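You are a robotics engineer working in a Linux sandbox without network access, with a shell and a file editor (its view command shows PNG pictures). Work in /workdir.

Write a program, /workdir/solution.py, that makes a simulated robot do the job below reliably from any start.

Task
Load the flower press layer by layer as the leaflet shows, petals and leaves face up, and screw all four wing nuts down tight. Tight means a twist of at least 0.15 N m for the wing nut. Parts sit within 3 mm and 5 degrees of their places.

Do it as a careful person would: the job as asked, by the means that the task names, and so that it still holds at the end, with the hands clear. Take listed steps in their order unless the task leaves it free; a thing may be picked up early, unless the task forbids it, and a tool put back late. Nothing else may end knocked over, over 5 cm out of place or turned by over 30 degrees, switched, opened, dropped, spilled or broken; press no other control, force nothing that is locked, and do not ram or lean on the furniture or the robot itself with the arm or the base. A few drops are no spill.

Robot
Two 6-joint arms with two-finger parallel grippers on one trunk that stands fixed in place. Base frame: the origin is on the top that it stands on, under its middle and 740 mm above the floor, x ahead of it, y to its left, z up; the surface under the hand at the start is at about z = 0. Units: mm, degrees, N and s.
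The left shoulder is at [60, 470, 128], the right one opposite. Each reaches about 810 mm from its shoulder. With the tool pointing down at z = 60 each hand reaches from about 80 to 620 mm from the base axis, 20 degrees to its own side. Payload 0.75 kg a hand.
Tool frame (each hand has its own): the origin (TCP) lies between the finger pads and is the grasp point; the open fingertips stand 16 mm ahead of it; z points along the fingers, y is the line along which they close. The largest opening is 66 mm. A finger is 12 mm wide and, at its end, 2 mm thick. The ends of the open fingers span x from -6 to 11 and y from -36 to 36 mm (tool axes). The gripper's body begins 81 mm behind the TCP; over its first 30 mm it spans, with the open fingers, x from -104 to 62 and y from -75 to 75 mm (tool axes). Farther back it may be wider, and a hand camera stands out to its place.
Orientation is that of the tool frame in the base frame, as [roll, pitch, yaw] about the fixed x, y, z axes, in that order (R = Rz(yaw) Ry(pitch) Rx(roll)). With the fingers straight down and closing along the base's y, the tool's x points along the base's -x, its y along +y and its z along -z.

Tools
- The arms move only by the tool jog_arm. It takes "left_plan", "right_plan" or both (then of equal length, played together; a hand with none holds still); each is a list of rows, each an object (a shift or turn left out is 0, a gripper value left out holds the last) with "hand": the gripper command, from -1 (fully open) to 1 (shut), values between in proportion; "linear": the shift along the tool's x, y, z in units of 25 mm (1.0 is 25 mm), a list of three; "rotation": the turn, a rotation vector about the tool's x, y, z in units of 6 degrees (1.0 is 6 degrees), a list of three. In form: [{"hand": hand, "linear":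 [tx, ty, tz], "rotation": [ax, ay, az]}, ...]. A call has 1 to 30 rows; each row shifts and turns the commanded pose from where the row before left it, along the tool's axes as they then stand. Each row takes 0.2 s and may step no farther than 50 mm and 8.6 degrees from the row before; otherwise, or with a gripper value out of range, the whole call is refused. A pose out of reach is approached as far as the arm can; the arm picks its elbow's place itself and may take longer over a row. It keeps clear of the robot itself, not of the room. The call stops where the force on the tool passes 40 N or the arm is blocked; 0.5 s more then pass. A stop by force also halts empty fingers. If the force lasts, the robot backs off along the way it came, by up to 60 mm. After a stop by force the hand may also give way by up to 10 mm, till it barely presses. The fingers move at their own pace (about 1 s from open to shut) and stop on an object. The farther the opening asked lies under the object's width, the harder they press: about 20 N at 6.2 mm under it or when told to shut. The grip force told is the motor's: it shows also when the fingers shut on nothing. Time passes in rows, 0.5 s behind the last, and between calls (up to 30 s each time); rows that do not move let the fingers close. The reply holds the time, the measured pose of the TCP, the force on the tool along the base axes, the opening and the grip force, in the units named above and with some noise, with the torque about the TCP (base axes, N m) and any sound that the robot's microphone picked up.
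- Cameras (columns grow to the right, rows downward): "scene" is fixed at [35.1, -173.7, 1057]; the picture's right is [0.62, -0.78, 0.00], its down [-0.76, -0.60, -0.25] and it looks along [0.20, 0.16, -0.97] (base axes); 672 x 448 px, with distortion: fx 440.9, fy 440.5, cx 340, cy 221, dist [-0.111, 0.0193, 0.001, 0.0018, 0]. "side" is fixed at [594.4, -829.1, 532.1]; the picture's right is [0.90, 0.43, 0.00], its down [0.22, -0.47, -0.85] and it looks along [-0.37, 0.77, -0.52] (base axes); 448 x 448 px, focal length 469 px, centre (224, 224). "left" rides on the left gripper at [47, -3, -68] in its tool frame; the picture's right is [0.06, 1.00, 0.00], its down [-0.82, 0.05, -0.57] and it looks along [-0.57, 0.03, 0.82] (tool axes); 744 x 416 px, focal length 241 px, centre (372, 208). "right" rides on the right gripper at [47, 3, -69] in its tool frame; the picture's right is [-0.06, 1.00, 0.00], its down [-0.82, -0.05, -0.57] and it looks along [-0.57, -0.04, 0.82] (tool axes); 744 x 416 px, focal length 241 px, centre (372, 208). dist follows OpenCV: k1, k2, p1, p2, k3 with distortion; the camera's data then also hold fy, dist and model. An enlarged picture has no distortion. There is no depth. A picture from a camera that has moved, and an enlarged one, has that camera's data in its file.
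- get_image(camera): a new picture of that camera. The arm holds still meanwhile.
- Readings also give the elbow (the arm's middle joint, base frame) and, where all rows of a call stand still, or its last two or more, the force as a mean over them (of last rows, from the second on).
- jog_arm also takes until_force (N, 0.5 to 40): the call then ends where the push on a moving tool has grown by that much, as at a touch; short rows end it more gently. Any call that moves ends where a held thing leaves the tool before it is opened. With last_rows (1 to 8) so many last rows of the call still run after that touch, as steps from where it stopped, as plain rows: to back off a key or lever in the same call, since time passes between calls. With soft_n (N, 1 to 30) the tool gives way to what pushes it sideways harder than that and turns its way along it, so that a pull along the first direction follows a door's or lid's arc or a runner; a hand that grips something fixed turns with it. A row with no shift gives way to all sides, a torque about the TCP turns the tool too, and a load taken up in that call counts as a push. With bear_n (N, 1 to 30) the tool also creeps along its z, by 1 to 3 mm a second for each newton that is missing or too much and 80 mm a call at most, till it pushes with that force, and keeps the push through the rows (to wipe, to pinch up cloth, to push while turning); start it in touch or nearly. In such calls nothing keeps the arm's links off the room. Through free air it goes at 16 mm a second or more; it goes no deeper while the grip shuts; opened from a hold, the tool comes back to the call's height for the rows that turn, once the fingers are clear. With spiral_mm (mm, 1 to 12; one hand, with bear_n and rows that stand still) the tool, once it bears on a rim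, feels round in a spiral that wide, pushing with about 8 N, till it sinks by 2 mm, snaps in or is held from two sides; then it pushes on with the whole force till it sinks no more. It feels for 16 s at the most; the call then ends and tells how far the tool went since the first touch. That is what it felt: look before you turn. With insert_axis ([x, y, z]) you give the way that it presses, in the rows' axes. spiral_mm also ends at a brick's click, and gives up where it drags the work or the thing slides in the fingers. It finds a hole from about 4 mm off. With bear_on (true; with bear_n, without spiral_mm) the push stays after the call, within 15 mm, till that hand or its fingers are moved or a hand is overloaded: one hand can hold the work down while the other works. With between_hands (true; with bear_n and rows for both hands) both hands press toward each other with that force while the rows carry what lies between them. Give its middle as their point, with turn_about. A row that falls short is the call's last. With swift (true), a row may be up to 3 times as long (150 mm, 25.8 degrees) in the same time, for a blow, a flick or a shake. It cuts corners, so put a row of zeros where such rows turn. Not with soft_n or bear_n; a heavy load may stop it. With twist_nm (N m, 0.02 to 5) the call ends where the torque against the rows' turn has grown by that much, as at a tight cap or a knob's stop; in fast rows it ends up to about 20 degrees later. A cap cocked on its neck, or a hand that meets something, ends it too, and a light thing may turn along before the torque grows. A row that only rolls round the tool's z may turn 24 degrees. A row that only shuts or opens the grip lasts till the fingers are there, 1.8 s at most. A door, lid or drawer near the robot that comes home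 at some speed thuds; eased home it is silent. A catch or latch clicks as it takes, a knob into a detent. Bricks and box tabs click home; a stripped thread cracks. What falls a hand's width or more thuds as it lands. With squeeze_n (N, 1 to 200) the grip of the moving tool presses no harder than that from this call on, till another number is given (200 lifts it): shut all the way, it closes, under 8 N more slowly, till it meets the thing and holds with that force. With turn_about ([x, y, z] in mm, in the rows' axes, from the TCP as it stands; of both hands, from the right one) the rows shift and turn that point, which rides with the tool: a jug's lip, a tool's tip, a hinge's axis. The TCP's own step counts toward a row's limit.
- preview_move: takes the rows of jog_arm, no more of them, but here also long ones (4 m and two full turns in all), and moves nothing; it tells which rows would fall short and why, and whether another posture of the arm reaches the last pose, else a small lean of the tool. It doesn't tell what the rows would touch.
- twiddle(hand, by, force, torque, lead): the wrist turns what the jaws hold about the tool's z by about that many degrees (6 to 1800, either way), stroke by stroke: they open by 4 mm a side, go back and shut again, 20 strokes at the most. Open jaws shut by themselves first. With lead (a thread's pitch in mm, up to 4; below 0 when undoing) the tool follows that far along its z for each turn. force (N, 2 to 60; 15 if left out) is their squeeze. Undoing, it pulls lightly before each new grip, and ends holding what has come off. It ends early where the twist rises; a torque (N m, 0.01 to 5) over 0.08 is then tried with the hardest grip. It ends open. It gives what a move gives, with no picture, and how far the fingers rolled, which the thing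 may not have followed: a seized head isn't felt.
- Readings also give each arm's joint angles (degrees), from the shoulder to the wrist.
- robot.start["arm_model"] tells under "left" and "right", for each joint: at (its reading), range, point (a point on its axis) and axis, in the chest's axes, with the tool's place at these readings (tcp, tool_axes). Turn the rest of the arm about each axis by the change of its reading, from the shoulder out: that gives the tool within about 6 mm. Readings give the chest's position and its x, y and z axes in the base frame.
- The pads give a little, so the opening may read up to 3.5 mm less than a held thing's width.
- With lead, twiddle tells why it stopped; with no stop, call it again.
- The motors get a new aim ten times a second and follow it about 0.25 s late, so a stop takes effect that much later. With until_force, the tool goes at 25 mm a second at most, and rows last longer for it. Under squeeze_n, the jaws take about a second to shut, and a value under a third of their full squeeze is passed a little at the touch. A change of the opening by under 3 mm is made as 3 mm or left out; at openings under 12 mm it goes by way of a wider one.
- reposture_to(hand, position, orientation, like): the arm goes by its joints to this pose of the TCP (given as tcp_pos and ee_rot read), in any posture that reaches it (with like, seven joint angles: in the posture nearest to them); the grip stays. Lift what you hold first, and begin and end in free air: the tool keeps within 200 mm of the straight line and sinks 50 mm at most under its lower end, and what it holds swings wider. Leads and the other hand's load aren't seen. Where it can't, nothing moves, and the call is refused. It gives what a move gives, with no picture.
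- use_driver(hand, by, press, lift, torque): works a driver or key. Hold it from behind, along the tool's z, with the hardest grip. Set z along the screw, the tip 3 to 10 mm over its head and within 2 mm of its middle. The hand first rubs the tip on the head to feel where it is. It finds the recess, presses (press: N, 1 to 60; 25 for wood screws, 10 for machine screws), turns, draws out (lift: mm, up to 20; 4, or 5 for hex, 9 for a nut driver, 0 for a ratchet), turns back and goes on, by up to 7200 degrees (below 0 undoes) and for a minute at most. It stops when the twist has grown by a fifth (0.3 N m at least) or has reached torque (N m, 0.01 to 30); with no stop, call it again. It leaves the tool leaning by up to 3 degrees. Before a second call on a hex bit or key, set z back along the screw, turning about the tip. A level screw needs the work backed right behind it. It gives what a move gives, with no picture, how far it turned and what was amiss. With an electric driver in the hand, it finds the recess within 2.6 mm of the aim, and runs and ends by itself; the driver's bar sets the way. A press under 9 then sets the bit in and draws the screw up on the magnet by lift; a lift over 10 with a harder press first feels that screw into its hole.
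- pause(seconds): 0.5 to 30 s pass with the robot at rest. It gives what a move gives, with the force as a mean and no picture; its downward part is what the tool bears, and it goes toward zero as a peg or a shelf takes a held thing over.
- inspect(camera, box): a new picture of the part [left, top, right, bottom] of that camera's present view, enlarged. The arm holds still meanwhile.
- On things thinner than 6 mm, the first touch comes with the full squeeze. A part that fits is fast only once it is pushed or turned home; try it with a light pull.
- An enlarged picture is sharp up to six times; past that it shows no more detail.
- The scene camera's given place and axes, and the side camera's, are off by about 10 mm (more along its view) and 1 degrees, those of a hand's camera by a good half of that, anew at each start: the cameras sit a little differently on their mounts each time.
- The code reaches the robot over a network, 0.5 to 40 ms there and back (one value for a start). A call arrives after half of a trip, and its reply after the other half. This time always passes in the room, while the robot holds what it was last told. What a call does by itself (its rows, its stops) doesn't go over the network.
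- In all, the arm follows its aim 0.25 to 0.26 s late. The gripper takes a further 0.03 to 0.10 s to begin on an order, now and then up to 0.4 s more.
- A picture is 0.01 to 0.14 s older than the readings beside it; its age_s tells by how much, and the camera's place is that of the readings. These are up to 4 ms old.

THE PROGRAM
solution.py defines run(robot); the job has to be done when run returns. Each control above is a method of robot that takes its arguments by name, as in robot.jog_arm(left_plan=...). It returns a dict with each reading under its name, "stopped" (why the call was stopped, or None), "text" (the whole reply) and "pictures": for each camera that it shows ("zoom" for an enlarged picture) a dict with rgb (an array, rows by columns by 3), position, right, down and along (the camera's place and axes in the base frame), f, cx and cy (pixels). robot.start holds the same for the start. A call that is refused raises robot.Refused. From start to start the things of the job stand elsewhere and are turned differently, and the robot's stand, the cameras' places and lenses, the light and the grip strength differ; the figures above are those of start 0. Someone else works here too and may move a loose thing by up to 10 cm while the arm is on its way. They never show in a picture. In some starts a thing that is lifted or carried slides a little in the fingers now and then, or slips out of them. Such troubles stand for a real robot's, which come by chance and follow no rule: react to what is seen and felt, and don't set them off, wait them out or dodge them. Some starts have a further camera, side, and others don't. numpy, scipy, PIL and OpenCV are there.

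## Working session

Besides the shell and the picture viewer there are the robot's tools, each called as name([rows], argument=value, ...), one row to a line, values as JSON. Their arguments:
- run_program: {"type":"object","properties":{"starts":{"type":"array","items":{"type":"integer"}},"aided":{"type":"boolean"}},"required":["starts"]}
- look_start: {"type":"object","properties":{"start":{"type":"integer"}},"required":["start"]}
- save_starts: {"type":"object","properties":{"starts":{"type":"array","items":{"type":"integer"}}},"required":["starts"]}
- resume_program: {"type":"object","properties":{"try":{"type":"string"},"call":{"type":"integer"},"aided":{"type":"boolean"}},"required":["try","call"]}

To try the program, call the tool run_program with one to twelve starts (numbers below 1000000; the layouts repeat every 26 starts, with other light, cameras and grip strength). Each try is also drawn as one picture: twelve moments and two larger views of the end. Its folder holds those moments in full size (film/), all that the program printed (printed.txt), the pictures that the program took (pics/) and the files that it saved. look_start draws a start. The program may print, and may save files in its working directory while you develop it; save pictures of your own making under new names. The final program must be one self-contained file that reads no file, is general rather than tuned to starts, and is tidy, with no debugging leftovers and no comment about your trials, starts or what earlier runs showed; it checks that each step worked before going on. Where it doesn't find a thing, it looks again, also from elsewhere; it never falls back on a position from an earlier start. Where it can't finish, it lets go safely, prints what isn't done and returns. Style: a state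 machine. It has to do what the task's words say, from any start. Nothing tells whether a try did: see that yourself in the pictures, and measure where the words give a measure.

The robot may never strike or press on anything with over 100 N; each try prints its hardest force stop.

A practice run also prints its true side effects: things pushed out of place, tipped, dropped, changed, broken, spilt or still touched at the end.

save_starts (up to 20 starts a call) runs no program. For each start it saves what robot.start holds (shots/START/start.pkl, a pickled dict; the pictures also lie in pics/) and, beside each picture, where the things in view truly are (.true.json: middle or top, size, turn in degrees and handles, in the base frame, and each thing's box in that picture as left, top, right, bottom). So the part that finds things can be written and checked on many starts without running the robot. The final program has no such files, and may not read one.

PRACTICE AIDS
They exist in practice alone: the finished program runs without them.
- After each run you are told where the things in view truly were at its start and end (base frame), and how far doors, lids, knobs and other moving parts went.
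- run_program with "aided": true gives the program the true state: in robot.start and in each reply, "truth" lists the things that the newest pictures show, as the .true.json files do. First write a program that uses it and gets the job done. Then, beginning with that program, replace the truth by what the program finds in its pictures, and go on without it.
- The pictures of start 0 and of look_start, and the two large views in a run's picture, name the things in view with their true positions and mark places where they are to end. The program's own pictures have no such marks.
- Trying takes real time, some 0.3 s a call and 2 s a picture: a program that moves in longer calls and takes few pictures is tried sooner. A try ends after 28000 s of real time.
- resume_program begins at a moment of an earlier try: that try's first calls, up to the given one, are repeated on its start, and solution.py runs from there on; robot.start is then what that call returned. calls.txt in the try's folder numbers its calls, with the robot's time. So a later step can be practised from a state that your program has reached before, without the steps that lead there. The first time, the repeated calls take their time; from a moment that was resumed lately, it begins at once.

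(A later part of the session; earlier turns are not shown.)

```bash
cd /workdir && for s in 0 2; do echo "#### $s"; grep -v "^    \[" runs/046_start$s/trace.txt | cut -c1-330 | head -70; done
```

```text
#### 0
[2 0s] == PREPARE right L0 C0 N0 
[10 13s] == FIND_PRESS right L0 C0 N0 
[13 18s] == CALIBRATE right L0 C0 N0 (287.9 -88.5 0.0 y-1.6 t0.0)
[29 63s] misfits [15.  0. 11. 12. 22.  6. 10.  3.  4.  4.] [ 0.   -0.59  0.32  1.02  1.58  2.68  0.    0.18 -0.23  0.35 -0.21  0.   -1.32  3.66 -1.75 -0.01 -0.01  0.   -0.   -0.   -0.14]
[29 63s] == SURVEY right L0 C0 N0 (292.0 -97.6 0.0 y-4.2 t0.0)
[54 102s] parts wing nut(218.4 -361.9 7.2 y80.8 t89.7) collar(266.7 -274.4 0.5 y0.0 t0.0) collar(284.8 -316.3 0.4 y0.0 t0.0) collar(456.0 -44.9 -0.0 y-0.0 t0.0) top board(457.6 -256.5 -0.1 y97.9 t0.0) wing nut(418.5 -429.8 6.6 y9.2 t88.5) collar(180.0 -184.4 -0.3 y-0.0 t0.0) wing nut(195.0 -245.4 6.6 y-99.3 t90.5) wing nut(112.6
[54 102s] == MOVE_PRESS right L0 C0 N0 (292.0 -97.6 0.0 y-4.2 t0.0)
[73 137s] == FIND_PRESS right L0 C0 N0 (255.9 -60.3 0.4 y-14.8 t0.0)
[79 153s] == CALIBRATE left L0 C0 N0 (251.6 -62.8 0.0 y-18.8 t0.0)
[98 205s] misfits [16. 12. 10. 12. 22.  4. 12.  4.  4.  4.  8.  2.  3.  4.  2.  2.  4.  3.  2.] [ 1.77  0.02  0.73 -4.42 -1.9   0.31  0.   -0.02  0.1  -0.13  0.11 -0.    2.9   3.99  0.81 -0.   -0.   -0.01 -0.09 -1.35  0.25]
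[99 211s] == SURVEY right L0 C0 N0 (257.8 -63.9 0.0 y-19.8 t0.0)
[123 242s] parts wing nut(219.7 -362.0 7.1 y80.0 t90.0) collar(269.5 -275.4 0.5 y0.0 t0.0) collar(287.0 -317.5 0.4 y0.0 t0.0) collar(455.8 -50.9 9.1 y107.3 t98.8) top board(461.3 -260.3 -0.2 y97.1 t0.0) wing nut(419.4 -432.9 6.6 y8.3 t88.3) collar(184.2 -184.5 -0.2 y-0.0 t0.1) wing nut(198.2 -245.8 6.6 y-100.0 t90.6) wing nut(11
[124 248s] == SURVEY left L0 C0 N0 (257.8 -63.9 0.0 y-19.8 t0.0)
[138 270s] parts card(149.2 234.9 15.8 y11.3 t0.0) card(164.6 146.1 17.0 y9.9 t0.0) card(180.1 57.5 17.3 y8.5 t0.0) card(133.6 323.3 16.1 y8.3 t0.0) white blotter(352.1 88.8 17.2 y11.4 t0.0) pink blotter(336.8 176.8 17.0 y8.5 t0.0) green blotter(306.2 353.4 15.9 y11.5 t0.0) pad(323.6 266.9 14.7 y9.7 t0.0)
[138 270s] == SIGHT_PRESS left L0 C0 N0 (257.8 -63.9 0.0 y-19.8 t0.0)
[142 282s] == LAY_LAYER left L0 C0 N0 (257.8 -64.1 0.2 y-19.7 t0.0)
[152 303s]    creep 3 calls, miss [-0.16 -0.39  0.07]
[173 338s] == SIGHT_PRESS left L0 C0 N0 (257.8 -64.1 0.2 y-19.7 t0.0)
[177 341s] == LAY_LAYER left L1 C0 N0 (257.8 -64.1 0.1 y-19.7 t0.0)
[188 362s]    creep 4 calls, miss [ 0.13  0.76 -0.41]
[231 440s] == SIGHT_PRESS left L1 C0 N0 (257.8 -64.1 0.1 y-19.7 t0.0)
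[235 443s] == LAY_LAYER left L2 C0 N0 (257.6 -64.1 0.2 y-19.7 t0.0)
[245 464s]    creep 3 calls, miss [0.9  0.07 0.35]
[271 508s] == SIGHT_PRESS left L2 C0 N0 (257.6 -64.1 0.2 y-19.7 t0.0)
[275 510s] == LAY_LAYER left L3 C0 N0 (257.9 -64.2 0.3 y-19.7 t0.0)
[285 532s]    creep 3 calls, miss [-0.53  0.63 -0.21]
[309 571s] == SIGHT_PRESS left L3 C0 N0 (257.9 -64.2 0.3 y-19.7 t0.0)
[313 574s] == LAY_LAYER left L4 C0 N0 (257.6 -64.3 0.1 y-19.7 t0.0)
[322 592s]    creep 4 calls, miss [-0.1  -0.69 -0.89]
[351 641s] == SIGHT_PRESS left L4 C0 N0 (257.6 -64.3 0.1 y-19.7 t0.0)
[355 644s] == LAY_LAYER left L5 C0 N0 (257.8 -64.1 -0.0 y-19.7 t0.0)
[367 668s]    creep 3 calls, miss [ 0.04  0.34 -0.22]
[388 700s] == SIGHT_PRESS left L5 C0 N0 (257.8 -64.1 -0.0 y-19.7 t0.0)
[392 703s] == LAY_LAYER left L6 C0 N0 (258.0 -64.0 0.1 y-19.8 t0.0)
[392 703s] !! TROUBLE the left arm cannot reach [142. 325.  85.]
[392 703s] == RECOVER left L6 C0 N0 (258.0 -64.0 0.1 y-19.8 t0.0)
[394 706s] == FIND_PRESS left L6 C0 N0 (258.0 -64.0 0.1 y-19.8 t0.0)
[398 714s] == SURVEY left L6 C0 N0 (258.4 -63.9 0.0 y-19.8 t0.0)
[412 736s] parts card(133.5 323.4 16.2 y8.2 t0.0) pad(323.8 266.7 14.7 y9.7 t0.0)
[412 736s] == SIGHT_PRESS left L6 C0 N0 (258.4 -63.9 0.0 y-19.8 t0.0)
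[416 748s] == LAY_LAYER left L6 C0 N0 (257.7 -64.0 0.1 y-19.7 t0.0)
[416 748s] !! TROUBLE the left arm cannot reach [142. 325.  86.]
[416 748s] == RECOVER left L6 C0 N0 (257.7 -64.0 0.1 y-19.7 t0.0)
[418 750s] == FIND_PRESS left L6 C0 N0 (257.7 -64.0 0.1 y-19.7 t0.0)
[422 758s] == SURVEY left L6 C0 N0 (257.9 -63.9 0.0 y-19.7 t0.0)
[436 781s] parts pad(321.1 266.0 15.8 y10.1 t0.0) card(133.1 324.0 16.2 y8.3 t0.0)
[436 781s] == SIGHT_PRESS left L6 C0 N0 (257.9 -63.9 0.0 y-19.7 t0.0)
[440 793s] == LAY_LAYER left L6 C0 N0 (257.7 -64.2 0.3 y-19.8 t0.0)
[440 793s] !! TROUBLE the left arm cannot reach [141. 325.  86.]
[440 793s] == RECOVER left L6 C0 N0 (257.7 -64.2 0.3 y-19.8 t0.0)
[442 796s] == FIND_PRESS left L6 C0 N0 (257.7 -64.2 0.3 y-19.8 t0.0)
[453 820s] == SURVEY left L6 C0 N0 (257.8 -64.1 0.0 y-19.8 t0.0)
[467 842s] parts pad(324.4 266.2 14.7 y9.8 t0.0)
[467 842s] == SIGHT_PRESS left L6 C0 N0 (257.8 -64.1 0.0 y-19.8 t0.0)
[471 854s] == LAY_LAYER left L6 C0 N0 (257.8 -64.2 0.1 y-19.7 t0.0)
[471 854s] !! TROUBLE no card is to be seen
[471 854s] == RECOVER left L6 C0 N0 (257.8 -64.2 0.1 y-19.7 t0.0)
[473 856s] == FIND_PRESS left L6 C0 N0 (257.8 -64.2 0.1 y-19.7 t0.0)
[477 864s] == SURVEY left L6 C0 N0 (258.3 -63.9 0.0 y-19.8 t0.0)
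[491 888s] parts card(133.6 323.0 15.8 y8.3 t0.0) pad(324.1 266.5 15.1 y10.1 t0.0)
[491 888s] == SIGHT_PRESS left L6 C0 N0 (258.3 -63.9 0.0 y-19.8 t0.0)
[495 901s] == LAY_LAYER left L6 C0 N0 (257.9 -64.3 0.3 y-19.7 t0.0)
[495 901s] !! TROUBLE the left arm cannot reach [142. 324.  85.]
[495 901s] == RECOVER left L6 C0 N0 (257.9 -64.3 0.3 y-19.7 t0.0)
#### 2
[2 0s] == PREPARE right L0 C0 N0 
[10 14s] == FIND_PRESS right L0 C0 N0 
[14 18s] == CALIBRATE right L0 C0 N0 (299.9 68.5 0.0 y11.8 t0.0)
[30 58s] misfits [1. 0. 3. 3. 7. 4. 5. 9. 2. 1.] [-0.    0.05  0.04  0.07 -0.06  0.73  0.    0.09  0.15 -0.17  0.1   0.   -0.07 -4.3   4.16 -0.   -0.   -0.   -0.   -0.    0.51]
[30 58s] == SURVEY right L0 C0 N0 (303.8 69.9 0.0 y11.1 t0.0)
[54 89s] parts top board(425.0 -143.3 -1.2 y144.7 t0.0) wing nut(289.0 -220.8 6.9 y-68.4 t93.7) wing nut(283.7 -118.9 6.6 y162.6 t87.5) wing nut(315.0 -295.9 6.9 y105.4 t90.3) collar(327.7 -367.7 -0.7 y0.0 t0.1) collar(467.4 -28.1 8.5 y99.3 t82.2) collar(179.4 -254.0 8.7 y69.9 t101.6) collar(69.8 -188.5 0.8 y0.0 t0.1) wing nut(1
[55 96s] == CALIBRATE left L0 C0 N0 (303.8 69.9 0.0 y11.1 t0.0)
[74 147s] misfits [1. 2. 2. 3. 7. 4. 6. 9. 2. 1. 6. 1. 3. 2. 2. 1. 1. 2.] [ -0.26  -0.4    0.37  -0.14   0.87  -1.06   0.     0.15  -0.18   0.02  -0.32  -0.     2.31   0.18 -10.58  -0.     0.01  -0.     0.01  -0.78  -0.03]
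[76 158s] == SURVEY right L0 C0 N0 (302.6 71.4 0.0 y11.3 t0.0)
[100 189s] parts top board(424.6 -141.0 -1.2 y144.9 t0.0) wing nut(283.3 -117.0 6.7 y162.6 t87.3) wing nut(288.5 -219.3 7.2 y-69.2 t90.6) wing nut(315.1 -294.0 6.8 y105.5 t90.2) collar(328.0 -365.8 -0.6 y0.0 t0.1) collar(476.8 -24.7 -0.9 y0.0 t0.2) collar(186.3 -255.7 -0.9 y-0.0 t0.2) collar(69.0 -187.2 0.9 y-0.0 t0.1) wing nut(
[101 196s] == SURVEY left L0 C0 N0 (302.6 71.4 0.0 y11.3 t0.0)
[115 219s] parts card(240.2 241.8 16.3 y171.8 t0.0) white blotter(414.1 220.7 16.7 y174.8 t0.0) pink blotter(424.8 309.3 18.2 y171.9 t0.0) green blotter(445.9 487.6 16.3 y174.8 t0.0) pad(436.1 399.0 16.3 y173.4 t0.0) card(270.8 508.7 16.3 y172.0 t0.0) card(260.4 419.2 16.9 y175.0 t0.0) card(250.3 330.3 17.4 y173.5 t0.0)
[115 219s] == MOVE_PRESS left L0 C0 N0 (302.6 71.4 0.0 y11.3 t0.0)
[136 248s] == FIND_PRESS left L0 C0 N0 (184.2 -51.2 0.6 y70.1 t0.0)
[142 261s] == MOVE_PRESS left L0 C0 N0 (170.5 -41.3 0.0 y83.0 t0.0)
[152 284s]    creep 3 calls, miss [-0.57 -0.81  0.59]
[165 304s]    creep 3 calls, miss [ 0.47 -0.27  0.44]
[168 307s] == MOVE_PRESS right L0 C0 N0 (170.5 -41.3 0.0 y83.0 t0.0)
[185 334s] == FIND_PRESS right L0 C0 N0 (205.7 -67.4 1.2 y49.8 t0.0)
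[190 345s] == SIGHT_PRESS left L0 C0 N0 (212.8 -65.8 0.0 y55.8 t0.0)
[193 351s] == LAY_LAYER left L0 C0 N0 (213.8 -66.2 -0.1 y55.8 t0.0)
[202 364s]    creep 3 calls, miss [0.5  0.45 0.3 ]
[219 386s] == SIGHT_PRESS left L0 C0 N0 (213.8 -66.2 -0.1 y55.8 t0.0)
[223 389s] == LAY_LAYER left L1 C0 N0 (213.8 -66.2 -0.1 y55.8 t0.0)
[236 416s]    creep 3 calls, miss [0.09 0.63 0.13]
[256 450s] == SIGHT_PRESS left L1 C0 N0 (213.8 -66.2 -0.1 y55.8 t0.0)
[260 452s] == LAY_LAYER left L2 C0 N0 (213.9 -66.0 -0.0 y55.8 t0.0)
[271 468s]    creep 4 calls, miss [-0.32 -0.3  -0.23]
[292 500s] == SIGHT_PRESS left L2 C0 N0 (213.9 -66.0 -0.0 y55.8 t0.0)
[296 502s] == LAY_LAYER left L3 C0 N0 (213.5 -66.2 -0.1 y55.8 t0.0)
[306 519s]    creep 3 calls, miss [0.1  0.25 0.44]
[325 547s] == SIGHT_PRESS left L3 C0 N0 (213.5 -66.2 -0.1 y55.8 t0.0)
[329 550s] == LAY_LAYER left L4 C0 N0 (213.7 -66.0 -0.0 y55.8 t0.0)
[339 566s]    creep 3 calls, miss [-0.36  0.2   0.24]
[364 605s] == SIGHT_PRESS left L4 C0 N0 (213.7 -66.0 -0.0 y55.8 t0.0)
[368 608s] == LAY_LAYER left L5 C0 N0 (213.8 -66.3 0.0 y55.7 t0.0)
[380 633s]    creep 3 calls, miss [-0.84 -0.52 -0.35]
[401 668s] == SIGHT_PRESS left L5 C0 N0 (213.8 -66.3 0.0 y55.7 t0.0)
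[405 671s] == LAY_LAYER left L6 C0 N0 (213.5 -66.2 -0.1 y55.8 t0.0)
[418 692s]    creep 4 calls, miss [-0.48 -0.17 -0.78]
[424 703s] !! TROUBLE stopped in row 24 (left hand): the held thing left the tool; the commanded pose is now the measured one
[424 703s] == RECOVER left L6 C0 N0 (213.5 -66.2 -0.1 y55.8 t0.0)
[431 720s] == FIND_PRESS left L6 C0 N0 (213.5 -66.2 -0.1 y55.8 t0.0)
[435 727s] == SURVEY left L6 C0 N0 (213.7 -65.2 0.0 y55.7 t0.0)
[449 749s] parts pad(436.0 399.8 16.3 y173.3 t0.0)
[449 749s] == SIGHT_PRESS left L6 C0 N0 (213.7 -65.2 0.0 y55.7 t0.0)
[452 755s] == LAY_LAYER left L6 C0 N0 (213.8 -66.1 0.0 y55.8 t0.0)
[452 755s] !! TROUBLE no card is to be seen
[452 755s] == RECOVER left L6 C0 N0 (213.8 -66.1 0.0 y55.8 t0.0)
[454 757s] == FIND_PRESS left L6 C0 N0 (213.8 -66.1 0.0 y55.8 t0.0)
[458 764s] == SURVEY left L6 C0 N0 (213.7 -65.1 0.0 y55.6 t0.0)
[472 785s] parts pad(435.9 400.8 16.3 y173.3 t0.0)
[472 785s] == SIGHT_PRESS left L6 C0 N0 (213.7 -65.1 0.0 y55.6 t0.0)
[475 790s] == LAY_LAYER left L6 C0 N0 (213.6 -66.1 -0.2 y55.9 t0.0)
[475 790s] !! TROUBLE no card is to be seen
[475 790s] == RECOVER left L6 C0 N0 (213.6 -66.1 -0.2 y55.9 t0.0)
[477 793s] == FIND_PRESS left L6 C0 N0 (213.6 -66.1 -0.2 y55.9 t0.0)
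[481 800s] == SURVEY left L6 C0 N0 (213.4 -65.2 0.0 y55.6 t0.0)
[495 822s] parts pad(435.4 399.1 17.3 y173.4 t0.0)
[495 822s] == SIGHT_PRESS left L6 C0 N0 (213.4 -65.2 0.0 y55.6 t0.0)
[498 828s] == LAY_LAYER left L6 C0 N0 (213.9 -66.2 -0.2 y55.9 t0.0)
[498 828s] !! TROUBLE no card is to be seen
[498 828s] == RECOVER left L6 C0 N0 (213.9 -66.2 -0.2 y55.9 t0.0)
[500 830s] == FIND_PRESS left L6 C0 N0 (213.9 -66.2 -0.2 y55.9 t0.0)
[504 837s] == SURVEY left L6 C0 N0 (213.6 -64.8 0.0 y55.7 t0.0)
[518 860s] parts pad(436.2 400.0 16.1 y173.3 t0.0)
[518 860s] == SIGHT_PRESS left L6 C0 N0 (213.6 -64.8 0.0 y55.7 t0.0)
[521 865s] == LAY_LAYER left L6 C0 N0 (213.6 -66.2 -0.0 y55.8 t0.0)
[521 865s] !! TROUBLE no card is to be seen
[521 865s] == RECOVER left L6 C0 N0 (213.6 -66.2 -0.0 y55.8 t0.0)
```

```bash
cd /workdir && cat src/c_shot.py src/f_find.py
```

```text
# ---------------------------------------------------------------------------
# Fitting a shape to the edges in a picture
# ---------------------------------------------------------------------------
class Shot:
    """A picture of a hand camera, with the joint readings at which it was taken."""

    def __init__(self, picture, joints, camera):
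        self.rgb = np.asarray(picture["rgb"])
        self.focal = picture["f"]
        self.middle = np.array([picture["cx"], picture["cy"]]) - 0.5
        self.joints, self.camera = joints, camera
        self.colours = np.log(cv2.GaussianBlur(self.rgb.astype(np.float32), (0, 0), 0.8) + 12)
        self.clear = np.zeros(self.rgb.shape[:2], np.uint8)
        self.clear[3:-3, 3:-3] = 1

    def pixels(self, points):
        """Where points, given in the camera's frame, show."""
        return points[:, :2] / np.maximum(points[:, 2:], 1) * self.focal + self.middle

    def point(self, pixel, z):
        """The point at a height that shows at a pixel."""
        ray = self.camera[:3, :3] @ np.r_[(pixel - self.middle) / self.focal, 1]
        return self.camera[:3, 3] + ray * (z - self.camera[2, 3]) / min(ray[2], -0.3)

    def silhouette(self, shape, pose, margin=0):
        mask = np.zeros_like(self.clear)
        view = inverse(self.camera) @ pose
        for solid in shape.solids:
            hull = cv2.convexHull(np.rint(self.pixels(carry(view, solid.corners))).astype(np.int32))
            cv2.fillConvexPoly(mask, hull, 1)
            if margin:
                cv2.polylines(mask, [hull], True, 1, 2 * int(margin) + 1)
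        return mask

    def cover(self, shape, pose, margin):
        """Leaves out what a thing in the foreground hides."""
        self.clear &= 1 - self.silhouette(shape, pose, 2 + margin * self.focal / 100)

    def sample(self, pixels, image=None):
        return cv2.remap(self.colours if image is None else image, pixels.astype(np.float32), None,
                         cv2.INTER_LINEAR, borderMode=cv2.BORDER_REPLICATE)

    def top_view(self, corner, size, cell, z):
        """The colours on a level grid, and which of its cells are in plain view."""
        cells = np.indices(size).reshape(2, -1).T
        points = carry(inverse(self.camera), at_height(corner + cells * cell, z))
        return self.sample(self.pixels(points).reshape(*size, 2)), self.shows(points).reshape(size)

    def shows(self, points):
        """Tells which points, given in the camera's frame, are in plain view."""
        size = self.clear.shape
        pixels = np.rint(np.clip(self.pixels(points), 0, (size[1] - 1, size[0] - 1))).astype(int)
        return (points[:, 2] > 10) & (self.clear[pixels[:, 1], pixels[:, 0]] > 0)


class Edges:
    """Points along the visible edges of a shape in a given view (its pose in
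    the camera's frame), and how strong an edge the picture has across each."""

    def __init__(self, shot, shape, view, reach, warm):
        self.shot = shot
        eye = inverse(view)[:3, 3]
        loops = [solid.corners[cv2.convexHull(shot.pixels(carry(view, solid.corners)).astype(np.float32),
                                              returnPoints=False)[:, 0]] for solid in shape.solids]
        outer = sum(map(len, loops))
        loops += [rim for rim in shape.rims if eye[2] > rim[0, 2]]
        first, last = np.vstack(loops), np.vstack([np.roll(loop, -1, axis=0) for loop in loops])
        spans = shot.pixels(carry(view, last)) - shot.pixels(carry(view, first))
        lengths = np.linalg.norm(spans, axis=1) + 1e-9
        ends = np.cumsum(np.minimum(lengths, 2000))
        along = np.arange(1, ends[-1], max(4, ends[-1] / 700))
        piece = np.searchsorted(ends, along)
        part = (ends[piece] - along) / np.minimum(lengths, 2000)[piece]
        points = last[piece] + (first - last)[piece] * part[:, None]
        seen = shot.shows(carry(view, points))
        seen[seen] = ~shape.hides(eye, points[seen], -0.25)
        if warm:
            seen &= piece < outer
        self.points, self.loops = points[seen], np.repeat(np.arange(len(loops)), list(map(len, loops)))[piece[seen]]
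        tangents = (spans / lengths[:, None])[piece[seen]]
        self.normals = np.c_[tangents[:, 1], -tangents[:, 0]]
        self.start = shot.pixels(carry(view, self.points))
        if len(self.points) < 12:
            return
        self.step = max(0.5, reach / 40)
        self.offsets = np.arange(-reach, reach + 1e-6, self.step)
        across = self.start[:, None] + self.normals[:, None] * self.offsets[:, None]
        colours = sum(shot.sample(across + tangents[:, None] * k) for k in (-1.5, 0, 1.5)) / 3
        slope = np.gradient(colours, axis=1) / min(self.step, 1.5)
        strength = np.maximum(slope[..., 1] - slope[..., 0], 0) * 2 if warm else np.linalg.norm(slope, axis=2)
        self.strength = strength / (strength + 0.06)
        before, here, after = strength[:, :-2], strength[:, 1:-1], strength[:, 2:]
        self.peaks = np.where((here >= before) & (here > after) & (here > 0.012), self.strength[:, 1:-1], 0)
        self.places = self.offsets[1:-1] + self.step / 2 * np.clip(
            (before - after) / np.minimum(before - 2 * here + after, -1e-9), -1, 1)

    def slopes(self, view):
        """How far each point moves across its edge for a twist of the shape."""
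        points = carry(view, self.points)
        depth = points[:, 2:]
        pull = np.c_[self.normals / depth, -(self.normals * points[:, :2]).sum(1, keepdims=True) / depth ** 2]
        pull = self.shot.focal * pull @ view[:3, :3]
        return np.c_[pull, np.cross(self.points, pull)]

    def misses(self, view, doubt):
        """The way from each point to the likeliest edge, and that edge's strength."""
        moved = ((self.shot.pixels(carry(view, self.points)) - self.start) * self.normals).sum(1)
        ways = self.places - moved[:, None]
        likely = self.peaks * np.exp(-0.5 * (ways / doubt) ** 2)
        best = np.arange(len(ways)), likely.argmax(1)
        return ways[best], np.where(likely[best] > 1e-6, self.peaks[best], 0)

    def search(self, view, twists, blur):
        """The twist, out of many, that lays the points on the strongest edges."""
        size = 2 * int(blur / self.step) + 1
        strength = cv2.blur(cv2.dilate(self.peaks, np.ones((1, size))), (size, 1))
        index = np.rint((twists @ self.slopes(view).T - self.offsets[1]) / self.step).astype(int)
        return twists[strength[np.arange(len(strength)), np.clip(index, 0, strength.shape[1] - 1)].mean(1).argmax()]


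class Fit:
    """A shape's pose in a picture. The guess may be off by a slack (mm) along
    the table and by a slack_yaw about the vertical; beyond that, its doubt
    (mm along and across the table, degrees of tilt and of yaw) holds it. The
    score is the share of the edges found, in the direction where it is least."""

    def __init__(self, shot, shape, guess, slack=3.0, slack_yaw=3.0, doubt=(3, 1, 0.5, 3), warm=False):
        self.shot, self.score, self.count = shot, 0.0, 0
        self.view = self.guess = inverse(shot.camera) @ guess
        scale = shot.focal / max(self.view[2, 3], 30)
        size = np.linalg.norm(shape.corners[:, :2], axis=1).max()
        to_own = np.kron(np.eye(2), guess[:3, :3].T)
        spread = np.array(doubt)[[0, 0, 1, 2, 2, 3]] * [1, 1, 1, DEG, DEG, DEG]
        self.prior = to_own @ np.diag(spread ** -2.0) @ to_own.T
        if slack:
            swing = slack_yaw * DEG * size
            edges = Edges(shot, shape, self.view, (1.4 * slack + swing + 1) * scale, warm)
            if len(edges.points) < 12:
                return
            pitch = max(slack / 8, 0.7 / scale)
            steps = np.arange(-slack, slack + pitch / 2, pitch)
            yaws = np.linspace(-slack_yaw, slack_yaw, 2 * min(int(swing / pitch), 6) + 1) if swing > pitch else [0]
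            twists = np.array(list(itertools.product(steps, steps, [0], [0], [0], np.multiply(yaws, DEG)))) @ to_own.T
            self.view = self.guess = self.view @ from_twist(edges.search(self.view, twists, 0.6 * pitch * scale))
            self.refine(shape, max(3, (pitch + 0.4 * doubt[1] + 0.5 * spread[3] * size) * scale), warm)
        for width in (max(3, 0.7 * scale), 2):
            self.refine(shape, width, False)

    def refine(self, shape, width, warm):
        edges = Edges(self.shot, shape, self.view, 2.5 * width + 1, warm)
        self.score, self.count = 0.0, len(edges.points)
        if self.count < 12:
            return
        for doubt in np.geomspace(width, max(1, width / 4), 6):
            ways, strength = edges.misses(self.view, doubt)
            slopes = edges.slopes(self.view)
            weights = strength / (1 + (ways / doubt) ** 2) ** 2 / (3 * doubt ** 2)
            self.information = slopes.T @ (slopes * weights[:, None])
            pull = slopes.T @ (weights * ways) + self.prior @ to_twist(inverse(self.view) @ self.guess)
            self.view = self.view @ from_twist(np.linalg.solve(self.information + self.prior, pull))
        ways, strength = edges.misses(self.view, 1.5)
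        near = max(1.2, 0.25 * self.shot.focal / self.view[2, 3])
        self.hits = (abs(ways) < near) & (strength > 0.25)
        weights = (edges.normals @ circle(1, 16)[:8].T) ** 2
        self.score, self.edges = (self.hits @ weights / (weights.sum(0) + 1)).min(), edges

    def share(self, loops):
        """The share of the edges found on some of the shape's solids."""
        return self.hits[np.isin(self.edges.loops, loops)].sum() / (np.isin(self.edges.loops, loops).sum() + 1)

    @property
    def pose(self):
        return self.shot.camera @ self.view


# ---------------------------------------------------------------------------
# Finding things in a picture
# ---------------------------------------------------------------------------
def outline_points(outline, pitch):
    """Points along a convex outline about the origin, with their outward normals."""
    outline = outline[np.argsort(np.arctan2(outline[:, 1], outline[:, 0]))]
    points, normals = [], []
    for first, last in zip(outline, np.roll(outline, -1, axis=0)):
        length = np.linalg.norm(last - first)
        count = max(1, round(length / pitch))
        points += [first + (last - first) * (k + 0.5) / count for k in range(count)]
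        normals += [np.arctan2(first[0] - last[0], last[1] - first[1]) / DEG] * count
    return np.array(points), np.array(normals)


def hunt(shot, outline, z, blur, warm, count):
    """The likeliest level poses of an outline at a height, anywhere in a picture.
    With warm, only edges count that are warmer in colour on their inside."""
    cell, size, border, step = 2.5, 320, 36, 5
    corner = shot.point(np.flip(shot.clear.shape) / 2, z)[:2] - size * cell / 2
    colours, seen = shot.top_view(corner, (size, size), cell, z)
    seen = cv2.erode(seen.astype(np.float32), np.ones((3, 3)))
    slopes = np.gradient(cv2.GaussianBlur(colours, (0, 0), 0.6), axis=(0, 1))
    if warm:
        slopes = [slope[..., 1:2] - slope[..., :1] for slope in slopes]
    width = 2 * round(blur / cell) + 1
    edges = []
    for c, s in circle(1, 360 // step).astype(np.float32):
        across, along = c * slopes[0] + s * slopes[1], c * slopes[1] - s * slopes[0]
        strength = np.maximum(across[..., 0], 0) if warm else np.linalg.norm(across, axis=2)
        strength = np.maximum(strength - 1.5 * np.linalg.norm(along, axis=2), 0) * seen
        strength = cv2.dilate(strength / (strength + 0.04), np.ones((width, width)))
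        edges.append(cv2.blur(strength, (width, width)) * seen)
    points, normals = outline_points(outline, 9)
    inner = size - 2 * border
    yaws = np.arange(0, 180, step)
    scores = np.zeros((len(yaws), inner, inner), np.float32)
    for score, yaw in zip(scores, yaws):
        cells = np.rint(points @ turn(2, yaw)[:2, :2].T / cell).astype(int) + border
        for (i, j), normal in zip(cells, normals):
            score += edges[round((normal + yaw) / step) % len(edges)][i:i + inner, j:j + inner]
    best, poses = scores.max(0) / len(points), []
    while len(poses) < count and best.max() > 0.25:
        i, j = np.unravel_index(best.argmax(), best.shape)
        poses.append(level(*(corner + (np.array([i, j]) + border) * cell), 0, yaws[scores[:, i, j].argmax()]))
        cv2.circle(best, (int(j), int(i)), round(40 / cell), 0, -1)
    return poses


def best_fit(fits, enough=0.9):
    """The best of some fits, which are made only till one is good enough."""
    best = None
    for fit in fits:
        if best is None or fit.score > best.score:
            best = fit
        if best.score > enough:
            break
    return best


def fit_wood(shot, shape, guess, telling, rough):
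    """Fits the press or the board, whose telling solids have to show. With rough,
    the camera may be off by several degrees."""
    def attempt(x, z):
        doubt = (20, 10, 4, 8) if rough else (8, 2, 0.7, 5)
        fit = Fit(shot, shape, guess @ shift(x, 0, z), 10, 5, doubt, warm=True)
        fit = Fit(shot, shape, fit.pose, 4, 2, doubt)
        fit.score = fit.score and min(fit.score, fit.share(telling) + 0.1)
        return fit

    return best_fit((attempt(x, z) for z in (0, -14, 14)[:1 + 2 * rough] for x in (0, -8, 8)), 0.85)


def specks(shot, things):
    """The places of small things on the mat."""
    covered = off_mat(shot) & shot.clear
    for thing in things:
        covered &= 1 - shot.silhouette(thing.shape, thing.pose, shot.focal / 100)
    covered = cv2.morphologyEx(cv2.morphologyEx(covered, cv2.MORPH_OPEN, disc(1)), cv2.MORPH_CLOSE, disc(3))
    _, _, boxes, middles = cv2.connectedComponentsWithStats(covered)
    for (left, top, width, height, area), middle in zip(boxes[1:], middles[1:]):
        point = shot.point(middle, 6)
        scale = carry(inverse(shot.camera), point)[2] / shot.focal
        whole = shot.clear[max(0, top - 8):top + height + 8, max(0, left - 8):left + width + 8].all()
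        if whole and 70 < area * scale ** 2 < 900 and max(width, height) * scale < 50:
            yield point


def fit_small_part(shot, point):
    """The collar or wing nut at a point, however it lies, and how sure that is."""
    x, y = point[:2]
    guesses = [(COLLAR, level(x, y, 0, 0))] + [(NUT, level(x, y, 0, yaw)) for yaw in range(0, 180, 30)]
    guesses += [(kind, level(x, y, 0, heading) @ lying(kind, -middle, 0, 0, droop))
                for kind, middle, droop in ((NUT, 8, 0), (NUT, 9, DROOP), (COLLAR, 4.5, 0))
                for heading in range(0, 360, 30)]
    best = 0, None
    for kind, guess in guesses:
        turns = kind is NUT or tilt_of(guess) > 0
        doubt = (4, 1.5, 7 if tilt_of(guess) else 0.5, 12 if turns else 0.1)
        fit = Fit(shot, kind.shape, guess, 5, 15 * turns, doubt)
        best = max(best, (fit.score, Part(kind, fit.pose)), key=lambda pair: pair[0])
        if best[0] > 0.85:
            break
    return best


def colour_of_mat(shot):
    return np.median(shot.colours[(off_mat(shot) == 0) & (shot.clear > 0)], axis=0)


def tints(shot, view, points, mat):
    """How much redder, lighter and bluer than the mat some points of a thing are."""
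    points = carry(view, points)
    colours = shot.sample(shot.pixels(points)[None])[0][shot.shows(points)] - mat
    return colours - colours[:, [1]] * [1, 0, 1]


def kind_of_sheet(fit, mat):
    """Tells the sheets apart by the tint of their border, and by whether petals or leaves show."""
    border = tints(fit.shot, fit.view, at_height(outline_points(SHEET * 0.88, 5)[0], 3), mat)
    middle = tints(fit.shot, fit.view, lattice(3, (3, -50, 50, -12, 12), (3, -50, 50, -12, 12)), mat)
    if min(len(border), len(middle)) < 20:
        return None
    red, light, blue = np.median(border, axis=0)
    if (np.linalg.norm(middle[:, ::2] - [red, blue], axis=1) > 0.12).mean() > 0.25:
        known = {PINK: (0.47, 0.07), GREEN: (0.13, -0.18), WHITE: (0.26, 0.02)}
    else:
        known = {CARD: (0.46, -0.32), PAD: (0.25, 0.06)} if light < -0.05 else {CARD: (0.46, -0.32)}
    return next((kind for kind, tint in known.items() if apart(tint, (red, blue)) < 0.1), None)
```

```bash
cd /workdir && sed -n '/^405 /,/^432 /p' runs/046_start2/log.txt | cut -c1-330; sed -n '/^\[405 /,/^\[431 /p' runs/046_start2/trace.txt | cut -c1-200; ls runs/046_start2/ov | awk -F_ '$1>=408 && $1<=440' | tr '\n' ' '
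```

```text
405 inspect 670.6 left 0 {}      
406 jog_arm 672.2 left 4 {} [217.1, -63.2, 126.9] [67.1, 33.9, 0.0, 61.9, 19.1, 73.8, 120.5] [0.7, -1.0, -5.4] [-0.2, -0.01, 0.06] 66.0 0.1
407 jog_arm 675.9 left 16 {} [388.6, 240.2, 128.5] [31.4, 13.2, 0.0, 92.4, 7.3, 79.0, 55.4] [8.9, -5.9, -0.6] [-0.18, -0.12, 0.05] 66.0 0.1
408 jog_arm 679.6 left 16 {} [282.9, 503.4, 116.5] [-4.5, -6.7, 0.0, 122.4, -4.6, 84.8, -10.4] [6.4, 0.2, -1.0] [-0.01, -0.14, -0.03] 66.0 0.0
409 jog_arm 681.3 left 6 {} [281.8, 504.2, 86.4] [-4.8, -4.4, 0.0, 126.2, -4.6, 78.2, -10.3] [1.2, 0.3, 4.8] [0.01, 0.22, -0.04] 66.0 0.1
410 inspect 681.3 left 0 {}      
411 jog_arm 683.7 left 9 {} [284.6, 504.1, 42.4] [-4.8, 2.1, 0.0, 128.9, -4.7, 69.7, -9.2] [2.0, 0.7, 3.7] [-0.08, 0.21, 0.03] 66.0 0.0
412 jog_arm 686.0 left 9 {} [284.9, 506.3, 42.6] [-5.0, 2.2, 0.0, 128.8, -5.1, 69.8, -9.8] [2.1, -0.6, 3.2] [-0.07, 0.24, 0.09] 66.0 0.0
413 jog_arm 688.4 left 9 {} [284.3, 506.3, 42.8] [-5.0, 2.1, 0.0, 128.9, -5.1, 69.9, -9.7] [1.3, 0.3, 4.5] [-0.03, 0.22, 0.0] 66.0 0.0
414 inspect 688.4 left 0 {}      
415 jog_arm 689.9 left 5 {} [283.3, 506.8, 29.8] [-5.1, 3.6, 0.0, 130.1, -5.2, 66.9, -9.3] [0.9, -0.8, 3.6] [-0.02, 0.23, 0.07] 66.0 0.1
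416 jog_arm 690.7 left 1 {} [283.5, 506.8, 28.8] [-5.1, 3.9, 0.0, 130.1, -5.3, 66.6, -9.3] [0.7, -0.2, 2.8] [-0.11, 0.21, 0.09] 66.0 0.1
417 jog_arm 691.4 left 1 {} [283.1, 506.8, 27.7] [-5.1, 3.9, 0.0, 130.3, -5.3, 66.3, -9.3] [1.7, -0.1, 3.6] [-0.09, 0.2, 0.04] 66.0 0.2
418 jog_arm 692.1 left 1 {} [283.4, 506.8, 26.1] [-5.2, 4.2, 0.0, 130.3, -5.3, 66.1, -9.3] [1.4, 0.0, 3.7] [-0.09, 0.18, 0.05] 66.0 0.1
419 jog_arm 692.8 left 1 {} [282.0, 506.8, 26.8] [-5.2, 4.2, 0.0, 130.3, -5.3, 66.5, -9.3] [1.5, 0.1, -2.1] [-0.06, -0.21, 0.02] 66.0 0.0
420 jog_arm 694.0 left 1 {'squeeze_n': 5} [281.3, 507.2, 27.1] [-5.2, 4.2, 0.0, 130.3, -5.3, 66.7, -9.5] [2.5, -0.7, -1.1] [0.1, -0.08, -0.07] 59.8 3.8
421 jog_arm 695.5 left 5 {} [277.8, 507.8, 42.5] [-5.4, 2.0, 0.0, 129.5, -5.2, 70.6, -10.0] [-0.8, -0.4, -5.3] [-0.03, -0.24, 0.01] 59.8 3.8
422 inspect 695.5 left 0 {}      
423 jog_arm 697.2 left 5 {} [278.1, 508.5, 100.0] [-5.4, -4.9, 0.0, 124.3, -5.1, 82.6, -11.0] [-0.6, 0.3, -5.5] [0.04, -0.2, -0.05] 59.8 2.9
424 jog_arm 703.4 left 28 {} [152.5, 6.0, 111.3] [72.1, 16.4, 0.0, 93.3, 18.9, 57.9, 118.6] [-1.9, 4.3, -0.8] [-0.18, -0.21, 0.07] 35.0 0.0 stopped in row 24 (left hand): the held thing left the tool; the commanded pose is now the measured one
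425 reposture_to 704.2 left 0 {'hand': 'left'} [153.1, 6.1, 109.0] [72.1, 16.6, 0.0, 93.4, 18.7, 57.8, 118.6] [0.6, -0.7, 3.2] [-0.05, 0.04, 0.02] 21.8 0.0
426 jog_arm 709.8 left 25 {} [286.1, 506.3, 75.4] [-5.0, -1.9, 0.0, 125.9, -4.9, 76.6, -10.3] [7.3, 0.8, -2.0] [0.03, -0.24, -0.03] 0.0 7.4
427 jog_arm 711.3 left 5 {} [285.6, 506.4, 53.5] [-5.1, 0.4, 0.0, 128.2, -4.9, 71.5, -10.1] [1.5, 0.6, 3.8] [-0.04, 0.19, -0.01] 0.0 7.7
428 jog_arm 713.6 left 9 {} [284.2, 506.2, 42.3] [-5.0, 2.2, 0.0, 128.9, -5.0, 69.8, -9.8] [2.8, -1.0, 3.7] [-0.06, 0.2, 0.03] 0.0 7.2
429 jog_arm 715.3 left 6 {} [283.5, 506.1, 30.5] [-5.0, 3.7, 0.0, 129.8, -5.1, 67.3, -9.6] [-0.7, -1.7, 18.5] [-0.12, 0.29, 0.05] 0.0 7.5
430 jog_arm 717.7 left 1 {} [284.0, 504.9, 30.6] [-4.7, 3.7, 0.0, 129.8, -5.1, 67.2, -9.3] [4.1, -0.4, 0.4] [-0.05, 0.22, 0.02] 66.0 0.1
431 jog_arm 719.6 left 7 {} [280.7, 507.2, 137.9] [-5.1, -7.6, 0.0, 119.4, -5.0, 90.4, -11.3] [0.1, -0.3, -5.6] [0.08, -0.21, -0.05] 66.0 0.0
432 jog_arm 720.8 left 3 {} [280.5, 507.3, 146.2] [-5.1, -8.2, 0.0, 118.3, -5.0, 92.1, -11.5] [0.0, -0.2, -5.4] [0.11, -0.2, -0.06] 66.0 0.0
[405 671s] == LAY_LAYER left L6 C0 N0 (213.5 -66.2 -0.1 y55.8 t0.0)
    [410] pick card s=0.99 n=409 (271.1 508.6 17.0 y-8.0 t0.2) 
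    [414] pick card s=0.98 n=453 (270.9 508.6 16.9 y-8.1 t0.1) 
[418 692s]    creep 4 calls, miss [-0.48 -0.17 -0.78]
    [422] check_load card s=0.98 n=388 (266.9 509.0 32.4 y-8.1 t0.7) 
[424 703s] !! TROUBLE stopped in row 24 (left hand): the held thing left the tool; the commanded pose is now the measured one
[424 703s] == RECOVER left L6 C0 N0 (213.5 -66.2 -0.1 y55.8 t0.0)
[431 720s] == FIND_PRESS left L6 C0 N0 (213.5 -66.2 -0.1 y55.8 t0.0)
0410_card.jpg 0414_card.jpg 0422_card.jpg 0435_press.jpg 0437_card.jpg 0439_card.jpg 
```

```bash
cd /workdir && cat dev/l0.py dev/room.py; cat dev/m.py; cat src/d_kin.py
```

```text
def load_shot(path):
    d=pickle.load(open(path,'rb'))
    rgb=cv2.imdecode(d['png'],1)
    s=Shot(dict(rgb=rgb,f=d['focal'],cx=d['middle'][0]+.5,cy=d['middle'][1]+.5),d['joints'],d['camera'])
    s.cover(fingers(d['gap'],True),d['tool'],1); s.n=d['n']; s.d=d
    return s
def shots_of(run,state,side=None):
    for f in sorted(glob.glob(f'/workdir/runs/{run}/sh/*.pkl')):
        d=pickle.load(open(f,'rb'))
        if d['state']==state and side in (None,d['side']): yield f
def room_img(job,pts=None,scale=1.5):
    r=job.room; h=r.tight
    im=cv2.applyColorMap(np.clip(h*2.5,0,255).astype(np.uint8),cv2.COLORMAP_VIRIDIS)
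    if pts is not None:
        for p in pts:
            c=r.cells(p); bad=r.at(r.snug,p[None])[0]+4>p[2]
            if bad or np.random.rand()<.3: im[c[0],c[1]]=(0,0,255) if bad else (255,255,255)
    im=im[20:320,100:580][::-1,::-1]
    return cv2.resize(im,None,fx=scale,fy=scale,interpolation=cv2.INTER_NEAREST)
def terms(arm,tool,gap=OPEN,floor=0):
    j=arm.solve(tool)
    if j is None: return 'unreachable %s'%(arm.body.joints(tool))
    return 'strain %.0f intr %.1f crowd %d joints %s'%(strain(j),arm.room.intrusion(carry(tool,HAND_POINTS),4),arm.room.crowding(carry(tool,finger_points(gap)),floor),np.rint(j))
def st(run,n): 
    job=load(glob.glob(f'/workdir/runs/{run}/st/{n:04d}_*')[0]); job.mind(); return job
def last_before(run,n,name):
    return max(int(os.path.basename(f)[:4]) for f in glob.glob(f'/workdir/runs/{run}/st/*_{name}.pkl') if int(os.path.basename(f)[:4])<=n)
#!/usr/bin/env python3
"""montage: m.py out cols [scale] files..."""
import sys,numpy as np,cv2,os
out=sys.argv[1];cols=int(sys.argv[2]);sc=float(sys.argv[3]);fs=sys.argv[4:]
ims=[cv2.imread(f) for f in fs]
ims=[cv2.resize(i,None,fx=sc,fy=sc,interpolation=cv2.INTER_AREA if sc<1 else cv2.INTER_CUBIC) for i in ims]
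H=max(i.shape[0] for i in ims);W=max(i.shape[1] for i in ims)
rows=(len(ims)+cols-1)//cols
M=np.zeros((H*rows,W*cols,3),np.uint8)
for k,(i,f) in enumerate(zip(ims,fs)):
    cv2.putText(i,os.path.basename(f)[:-4],(3,14),0,0.5,(0,0,255),1)
    M[k//cols*H:k//cols*H+i.shape[0],k%cols*W:k%cols*W+i.shape[1]]=i
cv2.imwrite(out,M)


# ---------------------------------------------------------------------------
# The arms' kinematics, and their calibration on the press base and the fingers
# ---------------------------------------------------------------------------
SHOULDERS = {"left": np.array([60, 470, 128.1]), "right": np.array([60, -470, 128.1])}
SENSES = {"left": np.array([-1, 1, 1, -1, 1, -1]), "right": np.ones(6)}
JOINT_AXES = (2, 1, 1, 0, 1, 0)
LINKS = (np.eye(4), shift(60, 0, 300) @ turn(1, -90), shift(300), np.eye(4), np.eye(4), shift(199.8) @ turn(1, 90))
JOINT_LOW = {"left": np.array([-170, -20, 30, -130, 25, -166]), "right": np.array([-170, -40, 30, -130, 25, -166])}
JOINT_HIGH = np.array([170, 66, 156, 130, 122, 166])
EASY_LOW = np.array([-170, -15, 62, -60, 38, -150])
EASY_HIGH = np.array([170, 50, 146, 60, 108, 150])


def forward(side, joints):
    """The tool's pose, and the twist (base frame) that a degree of each joint gives."""
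    pose = shift(*SHOULDERS[side])
    axes, points = np.empty((6, 3)), np.empty((6, 3))
    for k, (axis, sense, link) in enumerate(zip(JOINT_AXES, SENSES[side], LINKS)):
        axes[k], points[k] = pose[:3, axis] * sense * DEG, pose[:3, 3]
        pose = pose @ turn(axis, joints[k] * sense) @ link
    return pose, np.hstack([np.cross(points, axes), axes]).T


def backward(side, tool):
    """The joint angles for a tool pose, with the elbow up; None if it is too far."""
    wrist = tool[:3, 3] - 199.8 * tool[:3, 2] - SHOULDERS[side]
    upper, fore, far = np.hypot(60, 300), 300, np.linalg.norm(wrist)
    if not 50 < far < upper + fore:
        return None
    offset = np.arctan2(60, 300) / DEG
    waist = np.arctan2(wrist[1], wrist[0]) / DEG
    lift = np.arccos((upper ** 2 + far ** 2 - fore ** 2) / (2 * upper * far)) + np.arcsin(wrist[2] / far)
    shoulder = 90 - lift / DEG - offset
    elbow = np.arccos((far ** 2 - upper ** 2 - fore ** 2) / (2 * upper * fore)) / DEG + offset
    rest = (turn(1, 90 - shoulder - elbow) @ turn(2, -waist) @ tool @ turn(1, -90))[:3, :3]
    roll = np.arctan2(rest[1, 0], -rest[2, 0]) / DEG
    pitch = np.arccos(np.clip(rest[0, 0], -1, 1)) / DEG
    twist = np.arctan2(rest[0, 1], rest[0, 2]) / DEG
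    return np.array([waist, shoulder, elbow, roll, pitch, twist]) * SENSES[side]


def strain(joints):
    """How many degrees the joints are beyond the range in which the arm works well."""
    return np.maximum(np.maximum(EASY_LOW - joints, joints - EASY_HIGH), 0).sum()


class Body:
    """How an arm truly stands for its joint readings. The errors are those of
    the joints' zeros (6), of their sag (6), of the camera's mount (6) and of
    the arm's foot (3)."""

    SPREAD = np.r_[2, 2, 2, 5, 5, 5, 0.01, 0.4, 0.4, 0.6, 0.6, 0.01, 5, 5, 5, [0.6 * DEG] * 3, 1.5, 1.5, 1]

    def __init__(self, side, given_mount):
        self.side, self.given_mount = side, given_mount
        self.errors = np.zeros(21)

    @property
    def mount(self):
        return self.given_mount @ from_twist(self.errors[12:18])

    def levers(self, joints):
        tool, twists = forward(self.side, joints)
        weight = carry(tool, [0, 0, -100])
        return -(twists[2] + np.cross(twists[3:].T, weight)[:, 2]) / DEG / 500

    def true_joints(self, joints):
        return joints + self.errors[:6] + self.errors[6:12] * self.levers(joints)

    def tool(self, joints):
        return shift(*self.errors[18:]) @ forward(self.side, self.true_joints(joints))[0]

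    def joints(self, tool):
        """The readings at which the tool truly has this pose; None if it is too far."""
        true = backward(self.side, shift(*-self.errors[18:]) @ tool)
        if true is None:
            return None
        return 2 * true - self.errors[:6] - self.true_joints(true - self.errors[:6])

    def camera_slopes(self, joints):
        """The camera's pose, and its twist (base frame) for each of the errors."""
        twists = forward(self.side, self.true_joints(joints))[1]
        camera = self.tool(joints) @ self.mount
        return camera, np.hstack([twists, twists * self.levers(joints), adjoint(camera), np.eye(6)[:, :3]])


class Calibration:
    """Finds both arms' errors from views of the fingers and of the base."""

    SHAKE = np.diag([0.25] * 3 + [0.08 * DEG] * 3) ** 2

    def __init__(self, bodies):
        self.bodies = bodies
        self.places = []
        self.views = []

    def new_place(self, pose):
        """The base stands somewhere new."""
        self.places.append(level(pose[0, 3], pose[1, 3], 0, yaw_of(pose)))
        self.solve()

    def count(self, body):
        """How many views of the base agree for an arm."""
        return sum(view[0] is body and view[4] is not None and misfit < 40
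                   for view, misfit in zip(self.views, self.misfits))

    def gain(self, body, joints, distance):
        """How much a view of the base from there would tell."""
        slopes = np.zeros((6, len(self.covariance)))
        own = slopes[:, 21 * self.bodies.index(body):][:, :21]
        own[:] = adjoint(inverse(self.places[-1])) @ body.camera_slopes(joints)[1]
        slopes[[0, 1, 5], [-3, -2, -1]] = -1
        noise = self.SHAKE * (distance / 190) ** 2
        return np.linalg.slogdet(np.eye(6) + np.linalg.solve(noise, slopes @ self.covariance @ slopes.T))[1]

    def add(self, body, fit, of_base):
        there = adjoint(inverse(fit.view))
        noise = there @ self.SHAKE @ there.T * (1 if of_base else 0.2)
        weight = np.linalg.solve(np.eye(6) + fit.information @ noise, fit.information)
        self.views.append((body, fit.shot.joints, fit.view, weight, len(self.places) - 1 if of_base else None))
        self.solve()

    def solve(self):
        size = 21 * len(self.bodies)
        stiffness = np.r_[np.tile(Body.SPREAD, len(self.bodies)) ** -2.0, np.full(3 * len(self.places), 1e-6)]
        for scale in (1e4, 300, 30, 15):
            normal = np.diag(stiffness)
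            pull = -stiffness * np.concatenate([body.errors for body in self.bodies] + [np.zeros(3)] * len(self.places))
            self.misfits = []
            for body, joints, view, weight, place in self.views:
                slopes = np.zeros((6, len(stiffness)))
                own = slopes[:, 21 * self.bodies.index(body):][:, :21]
                if place is None:
                    miss = to_twist(body.mount @ view)
                    own[:, 12:18] = -adjoint(body.mount)
                else:
                    camera, twists = body.camera_slopes(joints)
                    miss = to_twist(inverse(self.places[place]) @ camera @ view)
                    own[:] = -adjoint(inverse(self.places[place])) @ twists
                    slopes[[0, 1, 5], size + 3 * place + np.arange(3)] = 1
                self.misfits.append(miss @ weight @ miss)
                weighted = slopes.T @ weight / (1 + self.misfits[-1] / scale)
                normal += weighted @ slopes
                pull += weighted @ miss
            step = np.linalg.solve(normal, pull)
            for body, change in zip(self.bodies, step[:size].reshape(-1, 21)):
                body.errors += change
            for place, (x, y, yaw) in enumerate(step[size:].reshape(-1, 3)):
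                self.places[place] = self.places[place] @ level(x, y, 0, yaw / DEG)
        self.covariance = np.linalg.inv(normal)
```

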